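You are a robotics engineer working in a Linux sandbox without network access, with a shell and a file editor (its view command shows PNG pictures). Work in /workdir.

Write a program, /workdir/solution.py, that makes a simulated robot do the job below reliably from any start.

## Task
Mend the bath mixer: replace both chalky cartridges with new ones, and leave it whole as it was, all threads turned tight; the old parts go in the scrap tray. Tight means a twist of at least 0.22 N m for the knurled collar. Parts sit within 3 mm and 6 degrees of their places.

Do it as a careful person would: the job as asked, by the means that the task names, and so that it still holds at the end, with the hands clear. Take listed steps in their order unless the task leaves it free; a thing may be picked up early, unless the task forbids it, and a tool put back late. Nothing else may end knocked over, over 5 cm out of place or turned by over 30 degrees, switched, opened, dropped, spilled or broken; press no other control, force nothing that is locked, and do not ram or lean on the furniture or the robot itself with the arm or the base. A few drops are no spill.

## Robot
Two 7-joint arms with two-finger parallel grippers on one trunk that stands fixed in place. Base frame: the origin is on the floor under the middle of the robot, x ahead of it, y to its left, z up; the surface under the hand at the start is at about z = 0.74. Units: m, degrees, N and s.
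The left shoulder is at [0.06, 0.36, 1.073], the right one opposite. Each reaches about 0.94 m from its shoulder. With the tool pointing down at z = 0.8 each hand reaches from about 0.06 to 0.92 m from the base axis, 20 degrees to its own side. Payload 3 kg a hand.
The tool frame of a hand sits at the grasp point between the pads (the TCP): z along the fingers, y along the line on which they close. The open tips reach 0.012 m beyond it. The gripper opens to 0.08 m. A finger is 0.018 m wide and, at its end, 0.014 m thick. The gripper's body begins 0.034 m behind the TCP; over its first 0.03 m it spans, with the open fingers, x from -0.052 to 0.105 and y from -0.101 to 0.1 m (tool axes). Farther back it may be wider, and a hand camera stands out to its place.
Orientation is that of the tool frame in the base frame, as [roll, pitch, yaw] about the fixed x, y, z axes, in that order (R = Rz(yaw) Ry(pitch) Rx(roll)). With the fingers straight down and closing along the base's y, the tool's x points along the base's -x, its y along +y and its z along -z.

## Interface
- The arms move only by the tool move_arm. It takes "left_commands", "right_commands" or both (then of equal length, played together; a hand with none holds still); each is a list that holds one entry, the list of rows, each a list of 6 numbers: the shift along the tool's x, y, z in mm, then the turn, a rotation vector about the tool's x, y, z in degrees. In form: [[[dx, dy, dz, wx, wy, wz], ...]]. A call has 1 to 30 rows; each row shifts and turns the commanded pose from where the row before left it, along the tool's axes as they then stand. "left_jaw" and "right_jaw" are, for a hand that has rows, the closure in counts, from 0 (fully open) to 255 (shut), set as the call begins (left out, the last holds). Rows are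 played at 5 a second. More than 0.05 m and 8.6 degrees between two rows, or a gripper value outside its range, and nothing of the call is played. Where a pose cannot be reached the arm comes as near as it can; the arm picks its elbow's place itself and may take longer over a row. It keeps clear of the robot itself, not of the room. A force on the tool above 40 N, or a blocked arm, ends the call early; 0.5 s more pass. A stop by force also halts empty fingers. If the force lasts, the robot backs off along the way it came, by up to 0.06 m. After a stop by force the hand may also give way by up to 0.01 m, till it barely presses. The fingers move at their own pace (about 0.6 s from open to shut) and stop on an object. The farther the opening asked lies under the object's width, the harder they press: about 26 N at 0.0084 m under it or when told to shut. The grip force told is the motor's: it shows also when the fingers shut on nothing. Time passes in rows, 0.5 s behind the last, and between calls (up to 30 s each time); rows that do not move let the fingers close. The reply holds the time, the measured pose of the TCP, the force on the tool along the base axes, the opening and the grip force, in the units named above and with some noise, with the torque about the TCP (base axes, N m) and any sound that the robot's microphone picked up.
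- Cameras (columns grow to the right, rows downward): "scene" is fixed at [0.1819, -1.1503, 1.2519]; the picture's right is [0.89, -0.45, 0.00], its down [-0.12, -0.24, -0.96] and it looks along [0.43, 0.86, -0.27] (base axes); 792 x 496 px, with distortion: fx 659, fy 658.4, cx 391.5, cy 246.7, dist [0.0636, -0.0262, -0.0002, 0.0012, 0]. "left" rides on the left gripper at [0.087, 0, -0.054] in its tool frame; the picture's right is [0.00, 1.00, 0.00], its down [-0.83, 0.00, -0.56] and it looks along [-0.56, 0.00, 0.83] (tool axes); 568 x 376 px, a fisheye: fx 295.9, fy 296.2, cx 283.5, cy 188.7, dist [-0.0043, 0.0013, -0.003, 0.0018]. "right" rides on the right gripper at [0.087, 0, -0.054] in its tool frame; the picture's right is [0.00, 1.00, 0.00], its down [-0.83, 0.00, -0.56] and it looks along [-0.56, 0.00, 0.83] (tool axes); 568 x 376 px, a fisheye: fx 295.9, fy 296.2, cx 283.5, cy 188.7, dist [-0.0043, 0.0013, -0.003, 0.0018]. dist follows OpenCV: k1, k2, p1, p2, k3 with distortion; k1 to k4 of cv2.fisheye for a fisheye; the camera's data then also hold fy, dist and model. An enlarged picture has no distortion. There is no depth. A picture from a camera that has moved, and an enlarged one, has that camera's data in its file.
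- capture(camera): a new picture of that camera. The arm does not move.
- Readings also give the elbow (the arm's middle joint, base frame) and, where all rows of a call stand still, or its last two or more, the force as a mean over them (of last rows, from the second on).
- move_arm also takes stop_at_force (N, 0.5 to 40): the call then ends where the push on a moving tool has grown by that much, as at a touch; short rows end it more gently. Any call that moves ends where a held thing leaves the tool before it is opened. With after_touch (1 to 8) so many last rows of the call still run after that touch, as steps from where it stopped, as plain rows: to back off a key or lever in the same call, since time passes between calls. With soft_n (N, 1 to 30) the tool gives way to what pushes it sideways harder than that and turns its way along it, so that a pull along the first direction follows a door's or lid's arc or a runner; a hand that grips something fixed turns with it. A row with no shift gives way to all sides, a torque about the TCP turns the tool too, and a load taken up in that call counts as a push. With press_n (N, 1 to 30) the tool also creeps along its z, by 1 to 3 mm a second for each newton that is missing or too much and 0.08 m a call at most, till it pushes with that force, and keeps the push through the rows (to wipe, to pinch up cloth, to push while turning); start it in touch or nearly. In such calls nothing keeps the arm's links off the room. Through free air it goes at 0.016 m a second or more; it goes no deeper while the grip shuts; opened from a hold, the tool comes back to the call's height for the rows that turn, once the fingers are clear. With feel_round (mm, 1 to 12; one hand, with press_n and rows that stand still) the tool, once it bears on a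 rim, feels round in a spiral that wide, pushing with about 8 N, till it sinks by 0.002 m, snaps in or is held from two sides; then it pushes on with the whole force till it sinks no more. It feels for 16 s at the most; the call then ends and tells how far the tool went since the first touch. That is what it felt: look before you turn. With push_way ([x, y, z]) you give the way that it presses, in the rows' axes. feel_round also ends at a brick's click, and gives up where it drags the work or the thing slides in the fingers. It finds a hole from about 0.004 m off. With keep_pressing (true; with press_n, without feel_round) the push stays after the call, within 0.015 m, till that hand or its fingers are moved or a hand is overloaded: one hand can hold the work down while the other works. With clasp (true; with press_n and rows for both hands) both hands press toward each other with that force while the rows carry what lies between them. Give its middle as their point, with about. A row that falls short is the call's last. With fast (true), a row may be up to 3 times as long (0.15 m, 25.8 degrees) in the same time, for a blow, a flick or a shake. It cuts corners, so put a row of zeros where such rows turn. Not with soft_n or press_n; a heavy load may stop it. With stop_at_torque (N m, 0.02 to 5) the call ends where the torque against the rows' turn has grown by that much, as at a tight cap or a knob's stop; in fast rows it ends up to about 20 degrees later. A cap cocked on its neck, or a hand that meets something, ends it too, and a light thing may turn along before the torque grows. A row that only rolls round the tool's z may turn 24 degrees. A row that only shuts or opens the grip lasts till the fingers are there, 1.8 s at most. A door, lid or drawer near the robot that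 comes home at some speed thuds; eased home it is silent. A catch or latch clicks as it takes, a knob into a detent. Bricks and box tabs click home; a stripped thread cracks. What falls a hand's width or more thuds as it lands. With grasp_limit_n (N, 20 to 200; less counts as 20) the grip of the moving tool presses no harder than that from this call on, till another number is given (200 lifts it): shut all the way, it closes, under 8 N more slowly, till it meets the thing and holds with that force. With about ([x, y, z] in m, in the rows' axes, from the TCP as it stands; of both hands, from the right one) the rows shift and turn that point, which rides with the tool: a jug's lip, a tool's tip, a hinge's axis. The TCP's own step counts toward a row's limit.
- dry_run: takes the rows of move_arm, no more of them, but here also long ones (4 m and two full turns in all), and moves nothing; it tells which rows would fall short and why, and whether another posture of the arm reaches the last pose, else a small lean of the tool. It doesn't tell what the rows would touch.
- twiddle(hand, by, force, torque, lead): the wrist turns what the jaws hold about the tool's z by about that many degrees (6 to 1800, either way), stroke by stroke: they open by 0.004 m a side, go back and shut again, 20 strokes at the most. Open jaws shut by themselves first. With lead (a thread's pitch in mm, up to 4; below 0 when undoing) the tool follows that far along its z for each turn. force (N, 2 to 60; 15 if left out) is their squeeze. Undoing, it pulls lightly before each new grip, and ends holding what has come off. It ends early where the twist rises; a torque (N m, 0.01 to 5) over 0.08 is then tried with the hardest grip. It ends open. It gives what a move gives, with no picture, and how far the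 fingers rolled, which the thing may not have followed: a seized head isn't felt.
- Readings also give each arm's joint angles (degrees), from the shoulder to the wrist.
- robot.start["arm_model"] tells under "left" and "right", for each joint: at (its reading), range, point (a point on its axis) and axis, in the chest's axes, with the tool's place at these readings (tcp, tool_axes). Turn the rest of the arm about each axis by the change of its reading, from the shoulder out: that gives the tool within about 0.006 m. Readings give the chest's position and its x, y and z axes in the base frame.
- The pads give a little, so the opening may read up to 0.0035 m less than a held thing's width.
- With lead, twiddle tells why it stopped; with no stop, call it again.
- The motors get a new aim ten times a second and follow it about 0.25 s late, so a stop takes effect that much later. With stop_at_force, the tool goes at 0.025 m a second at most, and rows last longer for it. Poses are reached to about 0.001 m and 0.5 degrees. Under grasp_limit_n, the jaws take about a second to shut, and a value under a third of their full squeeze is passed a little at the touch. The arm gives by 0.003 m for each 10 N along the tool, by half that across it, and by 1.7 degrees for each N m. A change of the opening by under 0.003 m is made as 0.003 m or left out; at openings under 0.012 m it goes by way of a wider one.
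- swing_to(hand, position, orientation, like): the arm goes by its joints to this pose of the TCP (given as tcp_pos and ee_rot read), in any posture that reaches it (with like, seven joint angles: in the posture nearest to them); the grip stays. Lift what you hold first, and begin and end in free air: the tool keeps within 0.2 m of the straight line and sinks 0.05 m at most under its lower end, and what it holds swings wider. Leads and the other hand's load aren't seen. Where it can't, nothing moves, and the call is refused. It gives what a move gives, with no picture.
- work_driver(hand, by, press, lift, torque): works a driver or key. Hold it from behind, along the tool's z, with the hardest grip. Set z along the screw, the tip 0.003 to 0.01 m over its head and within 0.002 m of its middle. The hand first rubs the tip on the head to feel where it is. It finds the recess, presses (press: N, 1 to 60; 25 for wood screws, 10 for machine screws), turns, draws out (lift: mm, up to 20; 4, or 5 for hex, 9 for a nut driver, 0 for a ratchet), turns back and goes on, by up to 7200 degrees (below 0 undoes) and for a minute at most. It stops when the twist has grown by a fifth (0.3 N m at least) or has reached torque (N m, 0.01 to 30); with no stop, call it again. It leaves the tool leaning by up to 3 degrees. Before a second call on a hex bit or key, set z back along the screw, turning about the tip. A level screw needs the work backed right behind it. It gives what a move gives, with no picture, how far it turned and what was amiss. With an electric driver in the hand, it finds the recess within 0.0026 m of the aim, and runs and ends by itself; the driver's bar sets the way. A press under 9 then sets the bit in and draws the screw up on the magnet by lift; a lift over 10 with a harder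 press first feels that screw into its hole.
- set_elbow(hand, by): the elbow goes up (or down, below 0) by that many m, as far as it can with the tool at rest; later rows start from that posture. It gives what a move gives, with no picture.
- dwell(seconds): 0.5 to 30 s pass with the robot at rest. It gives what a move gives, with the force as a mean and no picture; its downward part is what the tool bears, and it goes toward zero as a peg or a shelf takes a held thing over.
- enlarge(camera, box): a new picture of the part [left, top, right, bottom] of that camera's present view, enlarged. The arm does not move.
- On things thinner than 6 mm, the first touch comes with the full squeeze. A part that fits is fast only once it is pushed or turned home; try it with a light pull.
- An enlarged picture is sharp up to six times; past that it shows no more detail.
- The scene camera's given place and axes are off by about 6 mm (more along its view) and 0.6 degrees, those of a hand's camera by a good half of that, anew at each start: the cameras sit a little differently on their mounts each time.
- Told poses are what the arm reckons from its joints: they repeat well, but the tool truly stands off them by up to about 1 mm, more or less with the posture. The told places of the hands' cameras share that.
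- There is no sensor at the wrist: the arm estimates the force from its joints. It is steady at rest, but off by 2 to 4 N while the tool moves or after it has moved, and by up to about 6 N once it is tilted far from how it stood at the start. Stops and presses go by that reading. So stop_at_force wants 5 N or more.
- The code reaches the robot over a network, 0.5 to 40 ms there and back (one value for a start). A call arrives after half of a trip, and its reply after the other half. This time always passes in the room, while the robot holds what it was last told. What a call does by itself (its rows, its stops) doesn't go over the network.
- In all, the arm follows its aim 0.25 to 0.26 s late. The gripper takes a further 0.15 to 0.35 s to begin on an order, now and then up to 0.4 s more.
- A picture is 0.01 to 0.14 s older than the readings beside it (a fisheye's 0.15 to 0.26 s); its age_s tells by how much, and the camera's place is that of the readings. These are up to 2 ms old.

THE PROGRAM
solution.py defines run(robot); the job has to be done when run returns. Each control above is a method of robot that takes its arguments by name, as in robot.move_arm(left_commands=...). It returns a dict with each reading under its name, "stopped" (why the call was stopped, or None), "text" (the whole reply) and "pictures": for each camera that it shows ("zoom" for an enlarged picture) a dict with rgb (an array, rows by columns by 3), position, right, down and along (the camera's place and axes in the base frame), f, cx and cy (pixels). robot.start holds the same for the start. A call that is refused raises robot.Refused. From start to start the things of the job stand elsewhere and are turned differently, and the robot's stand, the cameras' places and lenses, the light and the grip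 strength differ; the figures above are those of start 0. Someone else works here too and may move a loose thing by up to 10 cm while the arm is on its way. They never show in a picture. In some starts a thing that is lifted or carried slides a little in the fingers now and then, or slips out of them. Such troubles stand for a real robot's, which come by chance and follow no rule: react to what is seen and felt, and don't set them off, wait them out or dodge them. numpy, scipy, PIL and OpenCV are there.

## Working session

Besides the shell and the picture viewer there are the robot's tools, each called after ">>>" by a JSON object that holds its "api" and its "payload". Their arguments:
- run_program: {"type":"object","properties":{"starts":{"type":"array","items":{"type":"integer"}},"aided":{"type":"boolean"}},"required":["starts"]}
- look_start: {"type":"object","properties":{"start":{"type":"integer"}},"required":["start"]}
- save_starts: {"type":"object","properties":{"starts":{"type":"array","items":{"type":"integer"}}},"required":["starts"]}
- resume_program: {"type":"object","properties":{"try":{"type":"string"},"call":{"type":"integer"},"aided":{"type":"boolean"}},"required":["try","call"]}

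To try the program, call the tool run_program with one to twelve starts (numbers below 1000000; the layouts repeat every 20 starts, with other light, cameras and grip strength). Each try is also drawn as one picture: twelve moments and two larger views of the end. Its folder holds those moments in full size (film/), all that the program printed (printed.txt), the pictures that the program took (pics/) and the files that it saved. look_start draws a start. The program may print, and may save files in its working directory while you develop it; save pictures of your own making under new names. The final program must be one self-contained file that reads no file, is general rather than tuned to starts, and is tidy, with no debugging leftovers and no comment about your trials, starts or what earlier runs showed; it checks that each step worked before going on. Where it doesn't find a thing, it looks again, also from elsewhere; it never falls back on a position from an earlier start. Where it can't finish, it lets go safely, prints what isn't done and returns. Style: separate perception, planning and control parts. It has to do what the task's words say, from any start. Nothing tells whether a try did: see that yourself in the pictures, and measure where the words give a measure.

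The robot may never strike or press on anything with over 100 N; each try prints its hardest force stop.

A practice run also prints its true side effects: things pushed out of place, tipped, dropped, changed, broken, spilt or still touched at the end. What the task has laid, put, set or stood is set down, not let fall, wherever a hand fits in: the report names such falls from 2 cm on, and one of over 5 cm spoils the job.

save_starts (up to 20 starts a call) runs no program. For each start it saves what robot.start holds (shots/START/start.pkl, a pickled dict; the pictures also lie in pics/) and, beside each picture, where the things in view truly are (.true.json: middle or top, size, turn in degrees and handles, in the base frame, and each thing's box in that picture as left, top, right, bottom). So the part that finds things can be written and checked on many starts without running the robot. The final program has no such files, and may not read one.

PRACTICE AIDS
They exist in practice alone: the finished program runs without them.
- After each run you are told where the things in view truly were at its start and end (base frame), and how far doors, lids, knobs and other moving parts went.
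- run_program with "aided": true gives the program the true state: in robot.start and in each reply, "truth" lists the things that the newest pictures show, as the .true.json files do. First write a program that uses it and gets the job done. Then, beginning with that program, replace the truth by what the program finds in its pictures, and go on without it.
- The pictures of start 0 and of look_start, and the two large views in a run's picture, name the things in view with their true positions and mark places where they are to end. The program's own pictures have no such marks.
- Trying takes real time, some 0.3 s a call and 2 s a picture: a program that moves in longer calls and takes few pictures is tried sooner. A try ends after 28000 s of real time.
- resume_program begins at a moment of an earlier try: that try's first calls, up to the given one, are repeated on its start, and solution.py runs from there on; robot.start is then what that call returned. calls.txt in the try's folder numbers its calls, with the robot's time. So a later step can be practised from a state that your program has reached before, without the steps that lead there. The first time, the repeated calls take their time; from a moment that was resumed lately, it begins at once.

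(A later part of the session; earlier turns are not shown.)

```bash
cd /workdir && cat src/60_job.py
```

```text
# ======================================================================================================
# The job
# ======================================================================================================

LOOK_HEIGHT = 0.06     # how far over its grasp the hand takes its last look at a part
LOOK_OPENING = 0.056   # jaws this wide are out of the camera's way
PITCH = 2.0            # of the collar's thread, in mm
TIGHT = 0.22           # N m
ATTEMPTS = 10          # at moving one part
ROUNDS = 3             # through the whole job

# The views that cover the table: the spot looked at, the tool's yaw and the camera's distances.
OVERVIEW = ([(spot, 0, [0.48]) for spot in ((0.74, 0.12), (0.74, -0.12), (0.8, 0.34), (0.8, -0.34))]
            + [(spot, 0, [0.42]) for spot in ((0.48, 0.2), (0.48, -0.2), (0.8, 0.1), (0.8, -0.1))]
            + [((0.8, 0.0), yaw, [0.42]) for yaw in (80, -80)])
# The views of a tap: the tool's yaw, its lean and its distance.
TAP_VIEWS = ((0, -15, 0.15), (-55, 0, 0.075), (0, 0, 0.075), (70, 0, 0.075), (140, 0, 0.075), (140, 25, 0.09),
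             (70, -20, 0.09))


class Job:
    """The steps of the job, and the skills that they are made of."""

    def __init__(self, robot):
        self.robot, self.world = robot, World()
        self.sight, self.planner = Sight(self.world), Planner(self.world)
        self.hands = [Hand(robot, side) for side in ("left", "right")]

    # ---- Getting about ----

    def nearest_hands(self, position):
        return sorted(self.hands, key=lambda hand: level_distance(hand.reach.shoulder, position))

    def retire(self, hand):
        """Takes the hand up and out of the other's way, with its arm at ease."""
        aside = tool_pose(hand.reach.shoulder * [1, 1.25, 1] + [0.38, 0, 0])
        if np.linalg.norm(hand.place[:3, 3] - aside[:3, 3]) > 0.02:
            hand.shift(UP * max(0.0, self.world.table + 0.26 - hand.place[2, 3]), 0.03)
            hand.unwind()
            hand.move(aside)
        if hand.twisted:
            hand.untwist()

    def other(self, hand):
        return self.hands[hand is self.hands[0]]

    def make_room(self, hand):
        self.retire(self.other(hand))

    def travel(self, hand, target, opening=None):
        """Goes over the top of all that stands in between, and down to the target."""
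        self.make_room(hand)
        turned = angle_between(hand.place[:3, 0], target[:3, 0]) > 3
        if turned or level_distance(hand.place[:3, 3], target[:3, 3]) > 3 * MM:
            *detours, straight = self.planner.routes(hand, target)
            route = next((way for way in detours if hand.can_follow(way[::len(way) // 8 + 1])), straight)
            if route[0][2, 3] > hand.place[2, 3] + 2 * MM:
                self.go(hand, route[0], step=0.02)
            self.go(hand, *route[1:], step=0.03, opening=opening)
        self.go(hand, target, step=0.015, opening=opening)

    def go(self, hand, *poses, **options):
        stopped = hand.move(*poses, **options)
        self.feel_for_part(hand)
        miss = inverse(poses[-1]) @ hand.place
        if stopped or np.linalg.norm(miss[:3, 3]) > 0.01 or angle_between(miss[:3, 2], UP) > 4:
            raise Trouble(f"the {hand.side} hand {'met something' if stopped else 'fell short'}")

    def feel_for_part(self, hand):
        for part in self.world.held_by(hand):
            if hand.width < 4 * MM:
                self.world.lose(part)
                raise Trouble(f"the {part.name} slipped out")

    def confirm_grip(self, hand, part, tap=None):
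        self.feel_for_part(hand)
        if not self.sight.check_grip(hand, part, tap):
            raise Trouble(f"the {part.name} does not show in the fingers")

    # ---- Finding things ----

    def look_at(self, spot, yaw, distances):
        """Takes stock with a camera aimed at that spot of the table, if a hand can get there."""
        leans = (20, 0, -15) if distances[0] < 0.45 else (0, -15)
        for distance, hand, lean in itertools.product(distances, self.nearest_hands(spot), leans):
            tool = self.planner.lookout(hand, spot, yaw, lean, distance)
            if tool is not None and self.can_follow(hand, [tool]):
                self.travel(hand, tool, None if self.world.held_by(hand) else FULL_OPENING)
                return self.sight.take_stock(hand)

    def tap_views(self, hand, tap):
        """Takes the hand to one pose after another from which it sees the tap."""
        roomy = np.sign(hand.reach.easy_yaw)
        for yaw, lean, distance in TAP_VIEWS:
            tool = backed(tool_pose(apply(tap.place, UP * HANDLES.seat), yaw * roomy, lean), distance)
            if self.planner.is_free(hand, tool) and self.can_follow(hand, [tool]):
                self.travel(hand, tool, FULL_OPENING)
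                yield

    def can_follow(self, hand, poses):
        self.make_room(hand)
        return hand.can_follow(poses)

    def seek(self, things, near=None):
        """Looks round a point, if one is given, and then all over the table, and closer at what seems likely."""
        views, followed = [(near, yaw, [0.34]) for yaw in (0, 70, -70) if near is not None] + list(OVERVIEW), []
        while missing := [thing for thing in things if thing.lost]:
            if not views:
                raise Trouble(f"the {missing[0].name} is nowhere to be seen")
            self.look_at(*views.pop(0))
            for spot in (self.sight.hunches[thing] for thing in missing if thing in self.sight.hunches):
                if all(level_distance(spot, other) > 0.02 for other in followed):
                    followed.append(spot)
                    views[:0] = [(spot, yaw, [0.19, 0.25]) for yaw in (0, 80, -80)]

    def find_again(self, part):
        """Looks for a lost part: on the tap near which it was last, if so, and then on the table."""
        for tap in self.world.taps:
            if level_distance(part.middle, tap.middle) < 0.05:
                hand = self.nearest_hands(tap.middle)[0]
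                for _ in itertools.islice(self.tap_views(hand, tap), 1, 4):
                    if self.sight.check_on_tap(hand, part, tap):
                        return
        self.seek([part], part.middle)

    def measure_tap(self, hand, tap, doubt):
        """Looks at the whole tap from several sides, which also tells how the hand's camera is mounted.

        The tap's place is known to within `doubt` mm.  Tells in how many views it showed.
        """
        sightings, foot = [], np.array([*tap.place[:2, 3], self.world.table])
        for _ in self.tap_views(hand, tap):
            view = hand.camera.close(hand.place, Body(self.world.stack(tap), tap.place).skin(), 5 * MM)
            sighting = self.sight.fit_tap(hand, view, tap, reach=(10, 10, 8))
            if sighting.good:
                sightings.append((view, sighting.place))
                tap.note(pose(hand.camera.calibrate(sightings, foot, doubt), tap.place[:3, :3]))
            if len(sightings) > 2 and self.sight.check_on_tap(hand, tap.handle, tap):
                tap.handle_turn = heading(tap.handle.local[:3, 0])
        return len(sightings)

    # ---- Taking ----

    def free_spots(self, part, hands, upright):
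        """A goal on the open table in front of the robot, from which all these hands can take the part."""
        near = np.mean([hand.reach.shoulder for hand in hands], axis=0) * [0, 0.6, 0] + [0.48, 0, 0]
        return self.planner.on_table(part, near, hands, upright)

    def stages(self, part, hand, goal):
        """Where the hand may take the part, by preference.

        That is to its goal; upright to the table, where the hand nearest to the goal can take it afresh;
        or to the other hand, which can turn it over.
        """
        last = self.nearest_hands(goal.places[0][:3, 3])[0]
        return goal, self.free_spots(part, [hand, last], upright=True), self.other(hand)

    def leads_on(self, hold, part, stage):
        """Whether the hand can take the part with that hold, and get it to that stage."""
        hand, take, grip = hold.hand, hold.tool, inverse(hold.tool) @ part.place
        width = hold.grasp.width if hold.grasp else hold.opening
        if stage in self.hands:
            puts = (tool for tool, _ in self.planner.meetings(hand, part, grip, width, stage))
        else:
            puts = (place @ inverse(grip) for place in self.planner.puts(hand, part, grip, width, stage))
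        return any(self.can_follow(hand, [lifted(take, 0.15), take, lifted(take, 0.1), lifted(put, 0.06), put])
                   for put in itertools.islice(puts, 2))

    def plan(self, part, goal):
        """The hold that gets the part to the best stage; failing that, any that gets it out into the open."""
        hands = self.nearest_hands(part.middle)
        for hand in hands:
            if hand.twisted:
                self.retire(hand)
        holds = [list(itertools.islice(self.planner.holds(hand, part), 16)) for hand in hands]
        for stages in zip(*(self.stages(part, hand, goal) for hand in hands)):
            for stage, own in zip(stages, holds):
                for hold in own:
                    if self.leads_on(hold, part, stage):
                        return hold
        for hand in hands:
            stage = self.free_spots(part, [hand], upright=False)
            for hold in itertools.islice(self.planner.grabs(hand, part), 16):
                if self.leads_on(hold, part, stage):
                    return hold
        for hand in hands:
            for hold in itertools.islice(self.planner.drags(hand, part), 16):
                if self.can_follow(hand, [lifted(hold.tool, 0.15), hold.tool, shifted(hold.tool, hold.drag)]):
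                    return hold
        self.world.lose(part)
        raise Trouble(f"no hand finds a way to move the {part.name}")

    def approach(self, hold, part):
        """Brings the open hand over the part and looks whether all is as it was thought to be."""
        hand, before, world, planner = hold.hand, part.place, self.world, self.planner
        if part.holder not in world.taps:
            self.travel(hand, lifted(hold.tool, max(LOOK_HEIGHT, world.table + 0.21 - hold.tool[2, 3])), FULL_OPENING)
            self.sight.take_stock(hand)
            if part.lost or level_distance(part.place[:3, 3], before[:3, 3]) > 0.01:
                raise Trouble(f"the {part.name} has moved")
            for other in world.loose():
                if other is not part and not other.lost and other.body.distance(part.middle) < 0.06:
                    self.sight.check(hand, other)
        opening = max(hold.opening, LOOK_OPENING)
        rise = planner.relief(planner.with_tap(part, part.holder)).rise(planner.hull(hand, hold.tool, opening), 2)
        self.travel(hand, lifted(hold.tool, max(LOOK_HEIGHT, rise)), opening)
        if not self.sight.check(hand, part):
            world.lose(part)
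            raise Trouble(f"the {part.name} has gone")
        if abs(part.tilt - angle_between(before[:3, 2], UP)) > 10:
            raise Trouble(f"the {part.name} is not as it seemed")
        hold.tool = planner.follow(hold.tool, part, before)
        if planner.is_blocked(hold, part):
            raise Trouble(f"something is in the way of the {part.name}")
        self.go(hand, lifted(hold.tool, hand.place[2, 3] - hold.tool[2, 3]), opening=hold.opening)

    def close_on(self, hold, part):
        hand = hold.hand
        self.go(hand, hold.tool, step=0.005, stop_at_force=9)
        hand.align(lambda: hold.tool[:3, 3] - hand.place[:3, 3], 0.7 * MM)
        hand.set_jaws(0.0)
        excess = hand.width - hold.grasp.width if hold.grasp else 0.0
        fits = abs(excess) < 10 * MM if part.lying else -4 * MM < excess < 3 * MM
        if hand.width < 4 * MM or not fits:
            hand.set_jaws(hold.opening)
            raise Trouble(f"the fingers missed the {part.name}")

    def pick(self, hold, part):
        """Takes the part off the table or off its tap."""
        hand, tap = hold.hand, part.holder
        self.planner.tried.append(hold.tool)
        self.approach(hold, part)
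        self.close_on(hold, part)
        self.planner.tried.clear()
        if tap in self.world.taps:
            if part.kind is COLLARS and hold.grasp and not part.lying and part.local[2, 3] < COLLARS.rest + 3 * MM:
                self.unscrew(hand, tap)
            part.note(part.place, hand)
            self.draw_off(hand, part, tap)
            hand.unwind()
        else:
            part.note(part.place, hand)
            self.go(hand, lifted(hand.place, 0.02), step=0.005)

    def drag(self, hold, part):
        """Presses a fingertip on the part and draws it along; where it ends is still to be seen."""
        hand = hold.hand
        self.planner.tried.append(hold.tool)
        self.approach(hold, part)
        self.go(hand, lifted(hold.tool, 5 * MM), step=0.005, stop_at_force=9)
        hand.press(lambda: 4.5, 9 * MM)
        hand.shift(hold.drag, 4 * MM)
        hand.shift(UP * LOOK_HEIGHT, 0.012)
        part.note(shifted(part.place, hold.drag))
        self.world.lose(part)

    def draw_off(self, hand, part, tap):
        """Pulls the held part up till it is clear of the tap; lets go if it sticks."""
        if hand.shift(UP * (self.world.top(tap) + 0.012 - part.place[2, 3]), 0.005):
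            self.feel_for_part(hand)
            hand.set_jaws(part.kind.grasps[0].width + SPARE_OPENING)
            self.world.lose(part)
            raise Trouble(f"the {part.name} did not come along")

    def unscrew(self, hand, tap):
        """Undoes the collar, and ends holding it."""
        collar, grasp = tap.collar, COLLARS.grasps[0]
        tap.tight = False
        for _ in range(10):
            if "come off" in hand.twiddle(by=-360, force=40, lead=-PITCH, torque=1.5)["text"]:
                collar.note(lifted(tap.place, hand.place[2, 3] - grasp.height - grasp.beyond - tap.place[2, 3]), tap)
                return
            self.regrip(hand, tap)
            start = hand.place[2, 3]
            if collar.local[2, 3] > COLLARS.rest - 0.7 * MM and hand.tug():
                collar.note(lifted(collar.place, hand.place[2, 3] - start), tap)
                return
        hand.set_jaws(grasp.width + SPARE_OPENING)
        raise Trouble(f"the {collar.name} does not come off")

    def regrip(self, hand, tap):
        """Looks how high the collar has come, and shuts the open fingers on it there."""
        grasp = COLLARS.grasps[0]
        hand.set_jaws(grasp.width + SPARE_OPENING)
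        hand.unwind()
        self.sight.check_on_tap(hand, tap.collar, tap)
        tool = tool_pose(apply(tap.collar.place, UP * (grasp.height + grasp.beyond)), hand.reach.split(hand.place)[0])
        self.close_on(Hold(hand, tool, grasp, grasp.width + SPARE_OPENING), tap.collar)

    # ---- Setting down ----

    def put(self, hand, part, goal):
        """Sets the part that the hand holds down at the goal; tells whether the hand found a way to."""
        for place in itertools.islice(self.planner.puts(hand, part, part.local, hand.width, goal), 6):
            tool = place @ inverse(part.local)
            if self.can_follow(hand, [lifted(hand.place, 0.03), lifted(tool, 0.06), tool]):
                self.planner.tried.append(tool)
                if goal.holder in self.world.taps:
                    self.fit_on(hand, part, place, goal.holder)
                else:
                    self.survey_spot(hand, part, place, goal.holder)
                    self.stand(hand, part, place, goal.holder)
                return True
        return False

    def hand_over(self, giver, part, taker):
        """Lets the other hand take the part by its top; tells whether the two found a way to."""
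        grip = part.local
        meetings = itertools.islice(self.planner.meetings(giver, part, grip, giver.width, taker), 12)
        tool, hold = next(((tool, hold) for tool, hold in meetings
                           if self.can_follow(giver, [lifted(giver.place, 0.06), tool, backed(tool, 0.1)])
                           and taker.can_follow([backed(hold.tool, 0.12), hold.tool])), (None, None))
        if hold is None:
            return False
        self.travel(giver, tool)
        self.confirm_grip(giver, part)
        if angle_between(grip[:3, 2], part.local[:3, 2]) > 4 or np.linalg.norm((grip - part.local)[:3, 3]) > 3 * MM:
            raise Trouble(f"the {part.name} has slid in the fingers")
        point = UP * hold.grasp.height
        hold.tool = shifted(hold.tool, apply(part.place, point) - apply(tool @ grip, point))
        try:
            self.go(taker, lifted(backed(hold.tool, 0.12), 0.05), backed(hold.tool, 0.12), opening=hold.opening)
            self.go(taker, backed(hold.tool, 0.05), step=0.015)
            self.close_on(hold, part)
            giver.set_jaws(giver.width + SPARE_OPENING)
            part.note(part.place, taker)
        finally:
            empty = self.other(part.holder)
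            empty.move(backed(empty.place, 0.1), step=0.012)
        return True

    def survey_spot(self, hand, part, place, tray):
        """Carries the part over its spot, and looks whether that is still free, and still in the tray."""
        tool = place @ inverse(part.local)
        self.travel(hand, lifted(tool, CARRY_HEIGHT))
        self.confirm_grip(hand, part)
        self.sight.take_stock(hand)
        if tray is not None and not tray.lost and not self.sight.check(hand, tray):
            self.world.lose(tray)
        crowding = self.planner.crowding(hand, tool, hand.width + SPARE_OPENING, self.planner.relief())
        if crowding == np.inf or not self.planner.has_room(part, place, tray):
            raise Trouble(f"the spot for the {part.name} is no longer fit")

    def carry(self, hand, part, place):
        """Moves the held part, by a short straight way, to that pose."""
        self.go(hand, place @ inverse(part.local), step=0.01)

    def stand(self, hand, part, place, tray):
        """Sets the part down on the table or in the tray."""
        for _ in range(3):
            self.carry(hand, part, lifted(place, 4 * MM))
            hand.push(lambda: 3.5, 10 * MM)
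            self.confirm_grip(hand, part)
            offset = (part.place - place)[:3, 3]
            if angle_between(part.place[:3, 2], place[:3, 2]) < 5 and offset[2] < 3 * MM:
                return self.release(hand, part, shifted(place, offset * [1, 1, 0]), tray)
            self.go(hand, lifted(hand.place, 0.015), step=0.005)
        raise Trouble(f"the {part.name} does not come to stand")

    def lay_down(self, hand, part):
        """Sets the part down by feel on the open table, if possible the way up that it was taken."""
        goal = self.free_spots(part, [hand], upright=False)
        places = itertools.islice(self.planner.puts(hand, part, part.local, hand.width, goal), 8)
        tool = next((tool for tool in (place @ inverse(part.local) for place in places)
                     if self.can_follow(hand, [lifted(hand.place, 0.03), lifted(tool, 0.06), tool])),
                    tool_pose(goal.places[0][:3, 3] + UP * 0.02))
        self.travel(hand, lifted(tool, 0.04))
        hand.touch_down(0.06)
        self.release(hand, part, part.place, None)

    def fit_on(self, hand, part, place, tap):
        """Slides the part onto its tap and pushes it down."""
        kind, seated, top = part.kind, inverse(tap.place) @ place, self.world.top(tap) - tap.place[2, 3]

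        def at(height):
            return lifted(tap.place @ seated, height - kind.rest)

        def height():
            return part.place[2, 3] - tap.place[2, 3]

        def miss():
            return (tap.place[:3, 3] - part.place[:3, 3]) * [1, 1, 0]

        def force():
            return kind.push if height() < kind.entry - 4 * MM else min(kind.push, 15)

        self.travel(hand, at(top + 0.015) @ inverse(part.local))
        for attempt in range(3):
            self.confirm_grip(hand, part, tap)
            self.carry(hand, part, at(top + 0.006))
            if top > kind.entry:
                self.carry(hand, part, at(kind.entry + 0.006))
            self.confirm_grip(hand, part, tap)
            if part.tilt > 1:
                self.carry(hand, part, at(kind.entry + 0.006))
            hand.align(miss, 0.4 * MM)
            hand.push(force, height() - kind.rest + 5 * MM, miss)
            if attempt and height() > kind.entry - 4 * MM:
                hand.feel_round()
                hand.push(force, height() - kind.rest + 5 * MM, miss)
            self.feel_for_part(hand)
            if height() < kind.rest + 3 * MM:
                return self.release(hand, part, at(kind.rest), tap)
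            self.draw_off(hand, part, tap)
        raise Trouble(f"the {part.name} does not go onto the {tap.name}")

    def release(self, hand, part, place, holder):
        """Lets go of the part at that pose, draws back, and looks whether it stays there."""
        hand.set_jaws(hand.width + SPARE_OPENING)
        part.note(place, holder)
        self.planner.tried.clear()
        self.go(hand, lifted(hand.place, 0.03), step=0.01)
        self.go(hand, lifted(hand.place, LOOK_HEIGHT - 0.03), opening=max(hand.width, LOOK_OPENING))
        if not self.sight.check(hand, part):
            self.world.lose(part)
            raise Trouble(f"the {part.name} is not where it was put")

    def advance(self, part, goal):
        """Takes the part, unless a hand has it, and gets it as far toward the goal as that hand can."""
        square = True
        if part.holder not in self.hands:
            hold = self.plan(part, goal)
            if hold.drag is not None:
                return self.drag(hold, part)
            self.pick(hold, part)
            square = hold.grasp is not None
        hand = part.holder
        self.feel_for_part(hand)
        stages = self.stages(part, hand, goal) if square and self.sight.check_grip(hand, part) else ()
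        if not any((self.hand_over if stage in self.hands else self.put)(hand, part, stage) for stage in stages):
            self.lay_down(hand, part)

    def bring(self, part, find_goal, arrived):
        """Moves the part to the goal that find_goal gives, starting afresh where something goes wrong."""
        for _ in range(ATTEMPTS):
            if part.lost:
                self.find_again(part)
            if arrived():
                return
            self.seek([self.world.tray], self.world.tray.middle)
            try:
                self.advance(part, find_goal())
            except Trouble as trouble:
                print(f"Trying again, as {trouble}.")
        if part.lost or not arrived():
            raise Trouble(f"the {part.name} did not get to its place")

    # ---- The steps ----

    def park(self, part, tap):
        hand = self.nearest_hands(tap.middle)[0]
        near = tap.middle + [-0.2, 0.08 * np.sign(hand.reach.shoulder[1]), 0]
        self.bring(part, lambda: self.planner.on_table(part, near, [hand]), lambda: part.holder is None)

    def scrap(self, part):
        self.bring(part, lambda: self.planner.in_tray(part), lambda: part.holder is self.world.tray)

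    def mount(self, part, tap):
        self.bring(part, lambda: self.planner.on_tap(part, tap), lambda: tap.bears(part, part.kind.rest + 2 * MM))

    def tighten(self, tap):
        """Screws the collar down until it bears a good deal more than the twist that is asked for, and stays put."""
        hand, collar = self.nearest_hands(tap.middle)[0], tap.collar
        hold = next(self.planner.holds(hand, collar), None)
        if hold is None:
            raise Trouble(f"the {hand.side} hand has no room at the {collar.name}")
        self.approach(hold, collar)
        self.close_on(hold, collar)
        wrenched = False
        for _ in range(10):
            reply = hand.twiddle(by=360, force=30, lead=PITCH, torque=1.4 * TIGHT)
            resists = "rose" in reply["text"]
            tap.tight = resists and wrenched and abs(reply["fingers rolled"]) < 15
            if tap.tight:
                break
            self.regrip(hand, tap)
            wrenched = resists and tap.bears(collar)
            if wrenched:
                hand.wrench()
        self.release(hand, collar, collar.place, tap)
        if not tap.tight:
            raise Trouble(f"the {collar.name} does not get tight")

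    def survey(self):
        """Finds the mixer, the new cartridges and the tray, and measures the taps."""
        world = self.world
        self.seek([*world.taps, *world.spares, world.tray])
        owners = [self.nearest_hands(tap.middle)[0] for tap in world.taps]
        for hand, tap in zip(owners, world.taps):
            if self.measure_tap(hand, tap, doubt=30) < 3:
                raise Trouble(f"the {tap.name} does not show well")
        for hand in set(self.hands) - set(owners):
            self.measure_tap(hand, min(world.taps, key=lambda tap: level_distance(tap.middle, hand.reach.shoulder)), 1)
        hot, cold = (tap.place[:3, 3] for tap in world.taps)
        world.mixer = pose([*(hot + cold)[:2] / 2, world.table], turn("z", heading(hot - cold) - 90))
        for tap, spare in zip(world.taps, sorted(world.spares, key=lambda spare: -spare.middle[1])):
            tap.new = spare

    def mend(self):
        """Does, in their order, those steps that are still to do."""
        taps = self.world.taps
        for part in self.world.parts:
            if part.lost:
                self.find_again(part)
        for tap in taps[::-1]:
            if tap.handle.holder is tap and not tap.tight:
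                self.park(tap.handle, tap)
        for tap in taps:
            if tap.collar.holder is tap and not tap.bears(tap.new):
                self.park(tap.collar, tap)
        for tap in taps[::-1]:
            self.scrap(tap.old)
        for tap in sorted(taps, key=lambda tap: -tap.new.middle[0]):
            self.mount(tap.new, tap)
        for tap in taps[::-1]:
            self.mount(tap.collar, tap)
            if not tap.tight:
                self.tighten(tap)
        for tap in taps:
            self.mount(tap.handle, tap)

    def inspect(self):
        """Looks once more at the taps and into the tray."""
        world = self.world
        for tap in world.taps[::-1]:
            unseen = [part for part in (tap.handle, tap.collar) if part.holder is tap]
            hand = self.nearest_hands(tap.middle)[0]
            for _ in itertools.islice(self.tap_views(hand, tap), 3):
                unseen = [part for part in unseen if not self.sight.check_on_tap(hand, part, tap)]
                if not unseen:
                    break
            for part in unseen:
                world.lose(part)
        self.look_at(world.tray.middle, 0, [0.34])

    def let_go(self, hand):
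        """Sets down what the hand holds, and takes the hand away."""
        for part in self.world.held_by(hand):
            with contextlib.suppress(Trouble, self.robot.Refused):
                self.lay_down(hand, part)
        for part in self.world.held_by(hand):
            hand.touch_down(hand.place[2, 3] - self.world.table)
            hand.set_jaws(FULL_OPENING)
            self.world.lose(part)
        self.retire(hand)


def run(robot):
    job = Job(robot)
    for _ in range(ROUNDS):
        try:
            if any(tap.new is None for tap in job.world.taps):
                job.survey()
            job.mend()
            job.inspect()
        except (Trouble, robot.Refused) as trouble:
            print(f"Taking stock, as {trouble}.")
        if not any(job.world.faults()):
            break
    for hand in job.hands:
        job.let_go(hand)
    print("\n".join(job.world.faults()) or "The mixer is mended.")
```

```bash
cd /workdir && cat src/00_head.py src/10_geometry.py src/15_shapes.py src/50_control.py
```

```text
"""Mend the bath mixer: swap both chalky cartridges for new ones.

The robot takes off the handles and the collars and parks them on the table, pulls the old cartridges
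for the scrap tray, and builds the taps up again in the leaflet's order: cartridges, collars, handles.

Things are found by fitting their shapes to the edges in the hand cameras' pictures, and each part is
looked at before it is taken, in the fingers, and after it is let go.  A part that has slipped or has
been moved is sought again; one that has fallen over is stood up, if need be with the other hand's help.

The file has five parts: geometry, perception, planning, control and the job itself.
Lengths are in metres unless a name or a comment says mm; angles are in degrees.
"""
import contextlib
import functools
import heapq
import itertools
from dataclasses import dataclass

import cv2
import numpy as np
from scipy.optimize import least_squares
from scipy.spatial.transform import Rotation

MM = 0.001
UP = np.array([0.0, 0.0, 1.0])


class Trouble(Exception):
    """A step did not work out."""


# ======================================================================================================
# Geometry: poses, solids, and the shapes of the things
# ======================================================================================================

def pose(position=(0, 0, 0), rotation=np.eye(3)):
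    matrix = np.eye(4)
    matrix[:3, :3], matrix[:3, 3] = rotation, position
    return matrix


def turn(axis, degrees):
    return Rotation.from_euler(axis, degrees, degrees=True).as_matrix()


def turn_by(rotation_vector):
    return Rotation.from_rotvec(rotation_vector, degrees=True).as_matrix()


def apply(matrix, points):
    return np.asarray(points) @ matrix[:3, :3].T + matrix[:3, 3]


def inverse(matrix):
    return pose(-matrix[:3, :3].T @ matrix[:3, 3], matrix[:3, :3].T)


def shifted(matrix, offset):
    return pose(matrix[:3, 3] + offset, matrix[:3, :3])


def lifted(matrix, height):
    return shifted(matrix, UP * height)


def spun(matrix, degrees):
    """The pose turned about its own z axis."""
    return matrix @ pose(rotation=turn("z", degrees))


def swivelled(matrix, point, degrees, axis=UP):
    """The pose turned about a line through a point."""
    return pose(point, turn_by(axis * degrees)) @ shifted(matrix, -point)


def backed(tool, distance):
    """The pose drawn back along its own z axis."""
    return tool @ pose(-UP * distance)


def turn_onto(start, end):
    """The least turn that takes one direction into another."""
    return Rotation.align_vectors([end], [start])[0].as_matrix()


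def nudge(step):
    """A small motion, given as three shifts in mm and a rotation vector."""
    return pose(np.asarray(step[:3]) * MM, turn_by(step[3:]))


def unit(vectors):
    return vectors / (np.linalg.norm(vectors, axis=-1, keepdims=True) + 1e-12)


def wrap(degrees, period=360.0):
    return (degrees + period / 2) % period - period / 2


def heading(vector):
    return float(np.degrees(np.arctan2(vector[1], vector[0])))


def angle_between(a, b):
    return float(np.degrees(np.arctan2(np.linalg.norm(np.cross(a, b)), np.dot(a, b))))


def level_distance(a, b):
    return float(np.linalg.norm(np.subtract(a[:2], b[:2])))


def lattice(*axes):
    return np.stack(np.meshgrid(*axes, indexing="ij"), -1).reshape(-1, len(axes))


class Lathe:
    """A solid turned about its z axis.  Outside and bore are lists of (radius, height) in mm."""

    def __init__(self, outside, bore=(), place=np.eye(4), rims=None, flanks=True):
        self.outside = np.array(outside, float) * MM
        self.bore = np.array(bore, float).reshape(-1, 2) * MM
        self.place, self.flanks = place, flanks
        self.rims = np.vstack([self.outside, self.bore]) if rims is None else np.reshape(rims, (-1, 2)) * MM

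    @staticmethod
    def _radius_at(profile, height):
        rising = profile[:, 1] + 1e-7 * np.arange(len(profile))
        return np.interp(height, rising, profile[:, 0], left=-1.0, right=-1.0)

    def contains(self, points, skin):
        local = apply(inverse(self.place), points)
        radius, height = np.hypot(local[..., 0], local[..., 1]), local[..., 2]
        inside = np.ones(radius.shape, bool)
        for level in (height - skin, height + skin):
            inside &= radius < self._radius_at(self.outside, level) - skin
            if len(self.bore):
                inside &= radius > self._radius_at(self.bore, level) + skin
        return inside

    def distance(self, points):
        """Distance to the stack of cylinders that encloses the solid."""
        local = apply(inverse(self.place), points)
        radius, height = np.hypot(local[..., 0], local[..., 1]), local[..., 2]
        nearest = np.full(radius.shape, np.inf)
        for (r0, h0), (r1, h1) in zip(self.outside, self.outside[1:]):
            if h1 > h0:
                across, along = radius - max(r0, r1), np.maximum(h0 - height, height - h1)
                outside = np.hypot(np.maximum(across, 0), np.maximum(along, 0))
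                nearest = np.minimum(nearest, outside + np.minimum(np.maximum(across, along), 0))
        return nearest

    def edges(self, eye, spacing):
        """Points and tangents along the rims, and along the flanks as seen from the eye."""
        points, tangents = [np.zeros((0, 3))], [np.zeros((0, 3))]
        for radius, height in self.rims:
            angles = np.linspace(0, 2 * np.pi, max(8, int(2 * np.pi * radius / spacing)), endpoint=False)
            points.append(np.c_[radius * np.cos(angles), radius * np.sin(angles), np.full(len(angles), height)])
            tangents.append(np.c_[-np.sin(angles), np.cos(angles), np.zeros(len(angles))])
        eye = apply(inverse(self.place), eye)
        for (r0, h0), (r1, h1) in zip(self.outside, self.outside[1:]):
            if not self.flanks or h1 - h0 < 2 * MM:
                continue
            grazing = (r0 + (r1 - r0) / (h1 - h0) * (eye[2] - h0)) / (np.hypot(eye[0], eye[1]) + 1e-9)
            if abs(grazing) >= 1:
                continue
            count = max(1, int((h1 - h0) / spacing))
            share = ((np.arange(count) + 0.5) / count)[:, None]
            for side in (1, -1):
                angle = np.arctan2(eye[1], eye[0]) + side * np.arccos(grazing)
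                low, high = (np.array([r * np.cos(angle), r * np.sin(angle), h]) for r, h in ((r0, h0), (r1, h1)))
                points.append(low + share * (high - low))
                tangents.append(np.tile(unit(high - low), (count, 1)))
        return apply(self.place, np.vstack(points)), np.vstack(tangents) @ self.place[:3, :3].T

    @functools.cache
    def skins(self, spacing):
        """Points on the outside, in one array for each solid."""
        rings = []
        for start, end in zip(self.outside, self.outside[1:]):
            for radius, height in np.linspace(start, end, 2 + int(np.linalg.norm(end - start) / spacing)):
                angles = np.linspace(0, 2 * np.pi, max(8, int(2 * np.pi * radius / spacing)), endpoint=False)
                rings.append(np.c_[radius * np.cos(angles), radius * np.sin(angles), np.full(len(angles), height)])
        return [apply(self.place, np.unique(np.vstack(rings), axis=0))]


class Box:
    """A box between two corners, given in mm, with its upright edges rounded by `corner` mm."""

    def __init__(self, low, high, place=np.eye(4), corner=0.0):
        low, high = np.array(low) * MM, np.array(high) * MM
        self.half, self.corner = (high - low) / 2, corner * MM
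        self.place = place @ pose((low + high) / 2)

    def distance(self, points):
        gap = np.abs(apply(inverse(self.place), points)) - self.half + [self.corner, self.corner, 0]
        across = (np.hypot(np.maximum(gap[..., 0], 0), np.maximum(gap[..., 1], 0))
                  + np.minimum(np.maximum(gap[..., 0], gap[..., 1]), 0) - self.corner)
        along = gap[..., 2]
        return np.hypot(np.maximum(across, 0), np.maximum(along, 0)) + np.minimum(np.maximum(across, along), 0)

    def contains(self, points, skin):
        return self.distance(points) < -skin

    def edges(self, eye, spacing):
        """Points and tangents along the straight edges of the top and the bottom."""
        points, tangents = [], []
        for along, side, level in itertools.product((0, 1), (-1, 1), (-1, 1)):
            length = self.half[along] - self.corner
            line = np.tile(self.half * [side, side, level], (max(2, int(2 * length / spacing)), 1))
            line[:, along] = np.linspace(-length, length, len(line) + 2)[1:-1]
            points.append(line)
            tangents.append(np.tile(np.eye(3)[along], (len(line), 1)))
        return apply(self.place, np.vstack(points)), np.vstack(tangents) @ self.place[:3, :3].T

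    @functools.cache
    def skins(self, spacing):
        grid = lattice(*(np.linspace(-half, half, 2 + int(2 * half / spacing)) for half in self.half))
        return [apply(self.place, grid[np.isclose(np.abs(grid), self.half).any(axis=1)])]


@dataclass
class Body:
    """Solids, or other bodies, at a pose."""
    solids: tuple
    place: np.ndarray

    def contains(self, points, skin):
        local = apply(inverse(self.place), points)
        return np.any([solid.contains(local, skin) for solid in self.solids], axis=0)

    def distance(self, points):
        local = apply(inverse(self.place), points)
        return np.min([solid.distance(local) for solid in self.solids], axis=0)

    def skins(self, spacing):
        return [apply(self.place, skin) for solid in self.solids for skin in solid.skins(spacing)]

    def skin(self, spacing=5 * MM):
        return np.vstack(self.skins(spacing))

    def edges(self, eye, spacing):
        found = [solid.edges(apply(inverse(self.place), eye), spacing) for solid in self.solids]
        points, tangents = (np.vstack(part) for part in zip(*found))
        return apply(self.place, points), tangents @ self.place[:3, :3].T


def rod(start, end, radius):
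    """A round bar between two points, all in mm."""
    along = np.subtract(end, start)
    place = pose(np.array(start) * MM, turn_onto(UP, along))
    return Lathe([(radius, 0), (radius, np.linalg.norm(along))], place=place, rims=[])


# The loose parts have their origin in the middle of their underside.
CARTRIDGE = (Lathe([(9.5, 0), (9.5, 24), (13.5, 24), (13.5, 27.3), (12.9, 27.9), (9, 27.9), (9, 44.9), (8, 45.9),
                    (4, 45.9), (4, 63), (3, 64)],
                   rims=[(9.5, 0), (9.5, 3.5), (13.5, 24), (13.5, 27.3), (9, 27.9), (9, 44.9), (8, 45.9), (4, 45.9),
                         (4, 63), (3, 64)]),)
COLLAR = (Lathe([(19.35, 0), (20.1, 0.75), (20.1, 18), (19.1, 19)],
                [(16.7, 0), (15.5, 1.25), (15.5, 16), (10.6, 16), (9.4, 17.2), (9.4, 18.5), (9.9, 19)],
                rims=[(19.35, 0), (16.7, 0), (15.5, 1.25), (20.1, 0.75), (10.6, 16), (9.4, 17.2), (20.1, 18),
                      (19.1, 19), (9.9, 19)]),)
HANDLE = (Lathe([(12.5, 0), (12.5, 28.4), (11, 29.9), (11, 32), (9, 33)],
                rims=[(5.65, 0), (12.5, 0), (12.5, 28.4), (11, 29.9), (9, 33)]),
          *(Lathe([(4.5, 11), (6.25, 26.4), (3.6, 28.5)], rims=[(3.6, 28.5)],
                  place=pose(UP * 21.9 * MM, turn("z", angle) @ turn("y", 90))) for angle in (0, 90, 180, 270)))

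# The fixtures have their origin on the table.  The mixer's y axis points to the hot tap, its spout along -x.
PILLAR = (Lathe([(28.2, 20), (21.1, 26.1), (21.1, 67.6), (20.1, 68.6), (15.15, 68.6), (15.15, 82.9), (14.1, 84)],
                [(10.2, 60), (10.2, 82.75), (11.45, 84)],
                rims=[(28.2, 20), (21.1, 26.1), (21.2, 59.25), (21.2, 65.25), (20.1, 68.6), (15.15, 82.9), (14.1, 84),
                      (10.2, 82.75), (11.45, 84)]),)
BOARD = (Box((-50, -128, 0), (50, 128, 20)),)
PIPES = (rod((0, -56, 47), (0, 56, 47), 17), rod((-12, 0, 52), (-78, 0, 68), 10.5),
         rod((-76, 0, 69), (-102, 0, 60), 10.5), rod((-100, 0, 64), (-107, 0, 35), 10.5))
TAP_SPACING = 0.150
TRAY = (Box((-60, -65, 0), (60, 65, 25), corner=12),)
TRAY_FLOOR = 4 * MM
HOLLOW_TRAY = (Box((-60, -65, 0), (60, 65, 4)),
               *(Box((-60, y - 2, 0), (60, y + 2, 25)) for y in (-63, 63)),
               *(Box((x - 2, -65, 0), (x + 2, 65, 25)) for x in (-58, 58)))
BLOCK = (Box((-55, -25, 0), (55, 25, 18)),)
LEAFLET = (Box((0, -210, -1), (298, 210, 0), place=pose(rotation=turn("y", -63))),)
LEAFLET_STAND = (Box((105, -210, 0), (195, 210, 190)),)

# Room for what is not made out: a thing on the table, and a part that hangs askew on a tap.
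STRAY = (Lathe([(25, 0), (25, 65)]),)
PERCH = (Lathe([(20, 84), (55, 130), (25, 152)]),)

# The hand, in the tool frame; a finger has its pad in the plane y = 0.
FINGER = (Box((-9.5, 0, -10), (9.5, 14, 12)), Box((-10.5, 4, -22), (10.5, 21, -8)), Box((-11, 10, -36), (11, 27, -18)))
PALM = (Box((-21, -102, -58), (21, 102, -34)),)
WRIST = (Box((-26, -103, -72), (26, 103, -56)), Box((-33, -103, -135), (33, 103, -70)),
         Box((-53, -15, -78), (-20, 15, -45)), Box((77, -14, -85), (105, 14, -51)),
         rod((25, 0, -100), (88, 0, -68), 8), rod((0, 0, -100), (0, 0, -320), 55))
JOINT = (Lathe([(0, -75), (38, -65), (65, -38), (75, 0)]),)    # the lower half of a ball round the wrist's middle


def jaws(opening):
    return (*PALM, *(Body(FINGER, spun(np.eye(4), side) @ pose((0, opening / 2, 0))) for side in (0, 180)))


@dataclass(frozen=True)
class Grasp:
    """Where the fingers take a part."""
    height: float          # of the point on the part's axis that comes between the pads
    width: float           # of the part there
    beyond: float = 0.0    # how far beyond the TCP that point lies


@dataclass(frozen=True, eq=False)
class Kind:
    """What is known of one kind of thing.  Heights are those of its underside."""
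    solids: tuple
    height: float
    period: float = 0.0     # it looks the same again after this turn about its axis; 0 if it is round
    marks: tuple = ()       # solids whose outside shows its colour
    falls: tuple = ()       # the ways in which it may come to lie: a tilt, and a turn about its axis
    settles: tuple = ()     # tilts from which it surely sinks upright by itself
    grasps: tuple = ()      # the first is the one to fit it by
    low_grasps: tuple = ()  # further ones, for when it lies
    ends: tuple = ()        # the heights near its ends at which the fingers still get a hold of it
    entry: float = 0.0      # the height on a tap at which a narrow fit begins,
    rest: float = 0.0       # the one down to which it is pushed,
    seat: float = 0.0       # and the one at which it belongs
    push: float = 0.0       # in N

    def resting(self, position, yaw=0.0, tilt=0.0, spin=0.0):
        """Its pose with its middle straight over that point of a level surface, on which it rests."""
        rotation = turn("z", yaw) @ turn("y", tilt) @ turn("z", spin)
        lowest = Body(self.solids, pose(rotation=rotation)).skin()[:, 2].min()
        return pose(position - rotation[:, 2] * [1, 1, 0] * self.height / 2 - UP * lowest, rotation)


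CARTRIDGES = Kind(CARTRIDGE, 64 * MM,
                  marks=(Lathe([(9.6, 6), (9.6, 22)]), Lathe([(12.5, 28.1), (10, 28.1)]),
                         Lathe([(9.2, 30), (9.2, 44)]), Lathe([(7.5, 46.1), (5, 46.1)])),
                  falls=((81, 0), (90, 0), (104, 0)),
                  grasps=(Grasp(42.5 * MM, 18 * MM), Grasp(59.5 * MM, 8 * MM)),
                  low_grasps=(Grasp(12 * MM, 19 * MM),), ends=(2 * MM, 60 * MM),
                  entry=84 * MM, rest=60 * MM, seat=60 * MM, push=27)
COLLARS = Kind(COLLAR, 19 * MM,
               falls=((180, 0), (90, 0)), settles=(20, 35),
               grasps=(Grasp(13 * MM, 40 * MM, 7.5 * MM),),
               entry=90 * MM, rest=77.5 * MM, seat=71.5 * MM, push=7)
HANDLES = Kind(HANDLE, 33 * MM, period=90,
               marks=(Lathe([(2, 33.2), (7, 33.2)]),),
               falls=((180, 0), (155, 45), (62, 45), (53, 27), (53, 63), (49, 9), (49, 81)), settles=(15,),
               grasps=(Grasp(20 * MM, 31 * MM),),
               entry=124 * MM, rest=106 * MM, seat=106 * MM, push=18)
PILLARS = Kind(PILLAR, 84 * MM)
TRAYS = Kind(TRAY, 25 * MM, period=180, marks=(Box((-40, -40, 25.2), (40, 40, 25.4)),))
BLOCKS = Kind(BLOCK, 18 * MM, period=180, marks=(Box((-50, -20, 18.2), (50, 20, 18.4)),))


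# ======================================================================================================
# Control: the hands
# ======================================================================================================

FULL_OPENING = 0.08
STILL = [0.0] * 6
GIVE = 0.15 * MM       # how far the arm bends for each N from the side


def rows_through(start, poses):
    """The rows of move_arm that lead through these poses."""
    steps = [inverse(before) @ after for before, after in zip([start, *poses], poses)]
    return [[*map(float, step[:3, 3] / MM), *map(float, Rotation.from_matrix(step[:3, :3]).as_rotvec(degrees=True))]
            for step in steps]


class Hand:
    """One arm with its gripper and its camera, and their latest readings."""

    def __init__(self, robot, side):
        self.robot, self.side = robot, side
        self.read(robot.start)
        self.reach = Reach(robot.start, side)
        self.camera = Camera(robot, side, self.place)

    def read(self, reply):
        self.place = pose(reply[f"{self.side}_tcp_pos"], turn("xyz", reply[f"{self.side}_ee_rot"]))
        self.force = np.array(reply[f"{self.side}_ft_force"])
        self.width = 0.0 if "left the tool" in reply.get("text", "") else reply[f"{self.side}_gripper_width"]
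        self.joints = reply[f"{self.side}_joint angles"]
        return reply

    @property
    def twisted(self):
        """Whether the arm's shoulder is wound up, which narrows its reach."""
        return np.abs(self.joints[:3]).max() > 100

    def play(self, rows, opening=None, **options):
        """Plays the rows; tells why they were stopped, if they were."""
        if opening is not None:
            options[f"{self.side}_jaw"] = int(np.clip(round(255 * (1 - opening / FULL_OPENING)), 0, 255))
        for first in range(0, len(rows), 30):
            reply = self.read(self.robot.move_arm(**{f"{self.side}_commands": [rows[first:first + 30]]}, **options))
            if reply["stopped"]:
                return reply["stopped"]
        return None

    def way(self, poses, step, turn_step):
        return [tool for before, after in zip([self.place, *poses], poses)
                for tool in self.reach.way(before, after, step, turn_step)]

    def move(self, *poses, step=0.035, **options):
        return self.play(rows_through(self.place, self.way(poses, step, 8.4)) + [STILL], **options)

    def shift(self, offset, step, **options):
        return self.move(shifted(self.place, offset), step=step, **options)

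    def can_follow(self, poses):
        rows = rows_through(self.place, self.way(poses, 0.4, 60))
        return "fall short" not in self.robot.dry_run(**{f"{self.side}_commands": [rows]})["text"]

    def set_jaws(self, opening):
        self.play([STILL] * 5, opening)

    def align(self, miss, tolerance=0.3 * MM):
        """Shifts the tool until the offset that `miss` gives is small."""
        for gain in (1.0, 0.7, 0.6, 0.5, 0.5):
            if np.linalg.norm(miss()) < tolerance:
                break
            self.shift(gain * miss(), 0.01)

    def press(self, force, depth, miss=lambda: np.zeros(3)):
        """Goes down step by step until the tool bears what `force` gives or has gone that deep.

        The arm bends sideways under load, so each step also takes up the offset that `miss` gives.
        Tells how far the arm is bent at the end.
        """
        start, unloaded, sent = self.place[:3, 3], self.force, np.zeros(3)
        while -sent[2] < depth + 0.03:
            load = self.force - unloaded
            if load[2] > force() or start[2] - self.place[2, 3] > depth:
                break
            aside = load * [1, 1, 0]
            step = 0.7 * miss() + unit(aside) * max(0.0, np.linalg.norm(aside) - 3.5) * GIVE
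            step[2] = -2 * MM if load[2] < 21 else -1.2 * MM
            if self.shift(step, 1.2 * MM):
                return np.zeros(3)
            sent += step
        return self.place[:3, 3] - start - sent

    def push(self, *how):
        """Presses, and lets off again."""
        self.shift(self.press(*how), 3 * MM)

    def touch_down(self, depth):
        """Goes down slowly until the tool meets something, and takes its weight off that."""
        if self.shift(-UP * depth, 1.8 * MM, stop_at_force=6):
            self.shift(UP * MM, MM)

    def feel_round(self):
        """Feels for the hole round the point on which the held part bears."""
        self.play([STILL] * 5, press_n=8, feel_round=3, push_way=[*map(float, -self.place[2, :3])])

    def tug(self):
        """Pulls lightly at what the jaws hold; tells whether it came along, and lets off if not."""
        height, unloaded = self.place[2, 3], self.force[2]
        stopped = self.shift(UP * 6 * MM, 2 * MM)
        came = self.place[2, 3] > height + 4 * MM and self.force[2] > unloaded - 6
        if not came and not stopped:
            self.shift(UP * (self.place[2, 3] - height - 6 * MM), 2 * MM)
        return came

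    def twiddle(self, **options):
        return self.read(self.robot.twiddle(hand=self.side, **options))

    def roll(self, degrees, times):
        self.play([[0, 0, 0, 0, 0, float(degrees)]] * times + [STILL])

    def unwind(self):
        """Rolls the tool back if the wrist is near an end of its range."""
        roll = self.joints[6] - self.reach.mid_roll
        if abs(roll) > 125:
            self.roll(-15 * np.sign(roll) * self.reach.roll_sense, int(abs(roll) / 15 - 6))

    def untwist(self):
        """Goes back to the posture that the arm began with, at the same pose of the tool; it needs free air."""
        orientation = Rotation.from_matrix(self.place[:3, :3]).as_euler("xyz", degrees=True)
        with contextlib.suppress(self.robot.Refused):
            self.read(self.robot.swing_to(hand=self.side, position=self.place[:3, 3].tolist(),
                                          orientation=orientation.tolist(), like=self.reach.easy_joints))

    def wrench(self):
        """Turns what the jaws hold clockwise, as hard as their pads allow."""
        self.roll(3, 5)
```

```bash
cd /workdir && cat dev/chains.py; echo ------; cat dev/corridor.py; echo ------; cat dev/resume.py; echo -----; cat dev/mkresume.sh; cat build.sh; cat /tmp/ed.py; cat dev/sum.sh
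```

```text
# offline: a part falls near the mixer in a real layout; follow plans (drags simulated) till a grip is found
import sys,time,collections,re; sys.path.insert(0,'/workdir/dev')
from off import *
def states():
    out={}
    for run in sorted(os.listdir('/workdir/runs')):
        f=f'/workdir/runs/{run}/log.txt'
        if not os.path.exists(f) or not '021'<=run[:3]<='034': continue
        calls=[int(m[1]) for l in open(f) if (m:=re.match(r"\[(\d+) .*plan \['new cartridge",l))]
        if calls and calls[0]>200 and os.path.exists(f'/workdir/runs/{run}/state{calls[0]:04d}.pkl'): out[int(run.split('start')[1])%20]=(run,calls[0])
    return out
ST=states()
def case(seed):
    rng=np.random.default_rng(seed); lay=sorted(ST)[seed%len(ST)]; job=load(*ST[lay]); w=job.world
    job.can_follow=lambda h,p: True
    for h in job.hands: h.joints=[0]*7
    tap=w.taps[rng.integers(2)]; k=rng.choice(3,p=[0.6,0.25,0.15]); part=[tap.new,tap.collar,tap.handle][k]
    if k:
        for t in w.taps: t.new.note(S.lifted(t.place,0.06),t)
    if k==2:
        for t in w.taps: t.collar.note(S.lifted(t.place,0.0715),t)
    part.lost=True
    tilt,spin=[[(81,0),(104,0),(81,0)],[(0,0),(180,0),(90,0)],[(0,0),(180,0),(62,45),(155,45)]][k][rng.integers([3,3,4][k])]; yaw=rng.uniform(0,360)
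    bodies=[S.Body(S.HOLLOW_TRAY,b.place) if b.solids is S.TRAY else b for b in w.bodies([part])]
    def at(p): return part.kind.resting(w.floor(p),yaw,tilt,spin)
    def free(pl):
        sk=S.Body(part.kind.solids,S.lifted(pl,0.001)).skin(); return min(b.distance(sk).min() for b in bodies)>0
    while True:
        a=rng.uniform(-1,1)*np.pi*(0.5 if seed%3 else 1); p=tap.middle+rng.uniform(0.04,0.15)*np.array([np.cos(a),np.sin(a),0]); yaw=rng.uniform(0,360)
        if free(at(p)) and (w.leaflet is None or S.apply(S.inverse(w.leaflet),p)[0]<0): break
    if rng.random()<0.5:
        d=S.turn('z',yaw+rng.choice([90,-90]))[:,0]*0.002
        for _ in range(40):
            if not free(at(p+d)): break
            p=p+d
    part.note(at(p)); return job,part,tap,k,lay,rng,at,free,p
def chain(seed):
    job,part,tap,k,lay,rng,at,free,p=case(seed); w=job.world; first=part.middle; n=0; out='endless'; path=[]
    for n in range(12):
        try: hold=job.plan(part,job.planner.on_tap(part,tap))
        except S.Trouble: out='none'; break
        if hold.drag is None: out='hold' if hold.grasp else 'grab'; break
        job.planner.tried.append(hold.tool); d=S.turn('z',rng.normal(0,6))@hold.drag*rng.uniform(0.6,1)/10; path.append(round(S.heading(hold.drag)))
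        for _ in range(10):
            if free(at(p+d)): p=p+d
        part.note(at(p))
    rel=lambda q:((q-w.mixer[:3,3])[:2]*1000).round().astype(int).tolist()
    print(seed,'lay',lay,['cart','collar','handle'][k],f'tilt {part.tilt:.0f} head {S.heading(part.place[:3,2]):.0f}',out,n,'from',rel(first),'to',rel(part.middle),'mixer',w.mixer[:2,3].round(2),
          'leaf',None if w.leaflet is None else int(S.apply(S.inverse(w.leaflet),part.middle)[0]*1000),path,flush=True)
if __name__=='__main__':
    seeds=eval(sys.argv[1])
    for s in seeds: chain(s)
------
import sys,time,collections; sys.path.insert(0,'/workdir/dev')
from off import *
import off
def stuck():
    job=load('033_start24',307); w=job.world; job.can_follow=lambda h,p: True
    part=min(w.spares,key=lambda s:-s.middle[0]); part.lost=True
    h,v=stage(job,'left','047_start564',384,383); h.camera.mount=np.eye(4); v.place=v.told
    s=job.sight.recognise(h,part,np.array([0.811,0.09,0.755])); 
    part.note(S.shifted(s.place,np.array([0.811,0.09,0.755])-S.apply(s.place,S.UP*0.032)))
    return job,part
if __name__=='__main__':
    job,part=stuck(); w=job.world; P=job.planner
    print(part.middle,part.tilt,S.heading(part.place[:3,2]),'leaflet',w.leaflet[:3,3],S.heading(w.leaflet[:3,0]),'mixer',w.mixer[:3,3])
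    for h in job.hands:
        print(h.side,len(list(P.holds(h,part))),len(list(P.grabs(h,part))),len(list(P.drags(h,part))))
    h=job.hands[0]
    rel={n:S.Relief([b]) for n,b in zip(('board','pipes','leaflet'),w.bodies([part]))}; rel['taps']=S.Relief([t.body for t in w.taps])
    for yaw0 in (0,180):
      for lean in S.LEANS:
        tool=S.tool_pose(part.middle,S.heading(part.place[:3,2])+90+yaw0,lean); tool=P.clear_of_floor(tool,0.074,part)
        hull=P.hull(h,tool,0.074)
        print(round(h.reach.split(tool)[0]),lean,'z',round(tool[2,3],4),'slack',round(1000*(h.reach.length-np.linalg.norm(h.reach.wrist(tool)-h.reach.shoulder))),{n:round(r.rise(hull)*1000) for n,r in rel.items()})
------

_init=Job.__init__
def _restore(self,robot):
    d=_pickle.loads(_PK); now=robot.start; robot.start=d['start']; _init(self,robot); w=self.world
    for h,(m,t) in zip(self.hands,d['cams']): h.camera.mount,h.camera.table_tone=m,t; h.read(robot.dwell(seconds=0.5))
    get=lambda i: None if i is None else self.hands[i=='right'] if isinstance(i,str) else w.things[i]
    for t,(l,lost,r,i) in zip(w.things,d['things']): t.local,t.lost,t.rested,t.holder=l,lost,r,get(i)
    for t,(a,b,i) in zip(w.taps,d['taps']): t.handle_turn,t.tight,t.new=a,b,get(i)
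    w.mixer,w.leaflet=d['mixer'],d['leaflet']
Job.__init__=_restore
-----
#!/bin/bash
# usage: mkresume.sh RUN CALL [extra.py]
cd /workdir
python3 -c "print('\\n_PK='+repr(open('runs/$1/state%04d.pkl'%$2,'rb').read()))" > tmp/pk.py
cat src/*.py dev/debug.py tmp/pk.py dev/resume.py $3 > solution.py
python3 -c "import runpy;runpy.run_path('solution.py')" && echo ok
#!/bin/bash
cd /workdir
if [ "$1" = dev ]; then cat src/*.py dev/debug.py $2 > solution.py; else cat src/*.py > solution.py; fi
python3 -c "import runpy;runpy.run_path('solution.py')" && wc -l solution.py
def sub(path, old, new, count=1):
    s=open(path).read()
    assert s.count(old)>=1, (path, old)
    open(path,'w').write(s.replace(old,new,count))
def between(path, a, b, new):
    s=open(path).read()
    i=s.index(a); j=s.index(b,i) if b else len(s)
    open(path,'w').write(s[:i]+new+s[j:])
#!/bin/bash
# usage: sum.sh NNN
for d in /workdir/runs/$1_*; do echo "== $d"; grep "PRINT\|hand_over\|lay_down\|\] drag\|STOP" $d/log.txt | grep -v twiddle | cut -c1-${2:-200}; done
```

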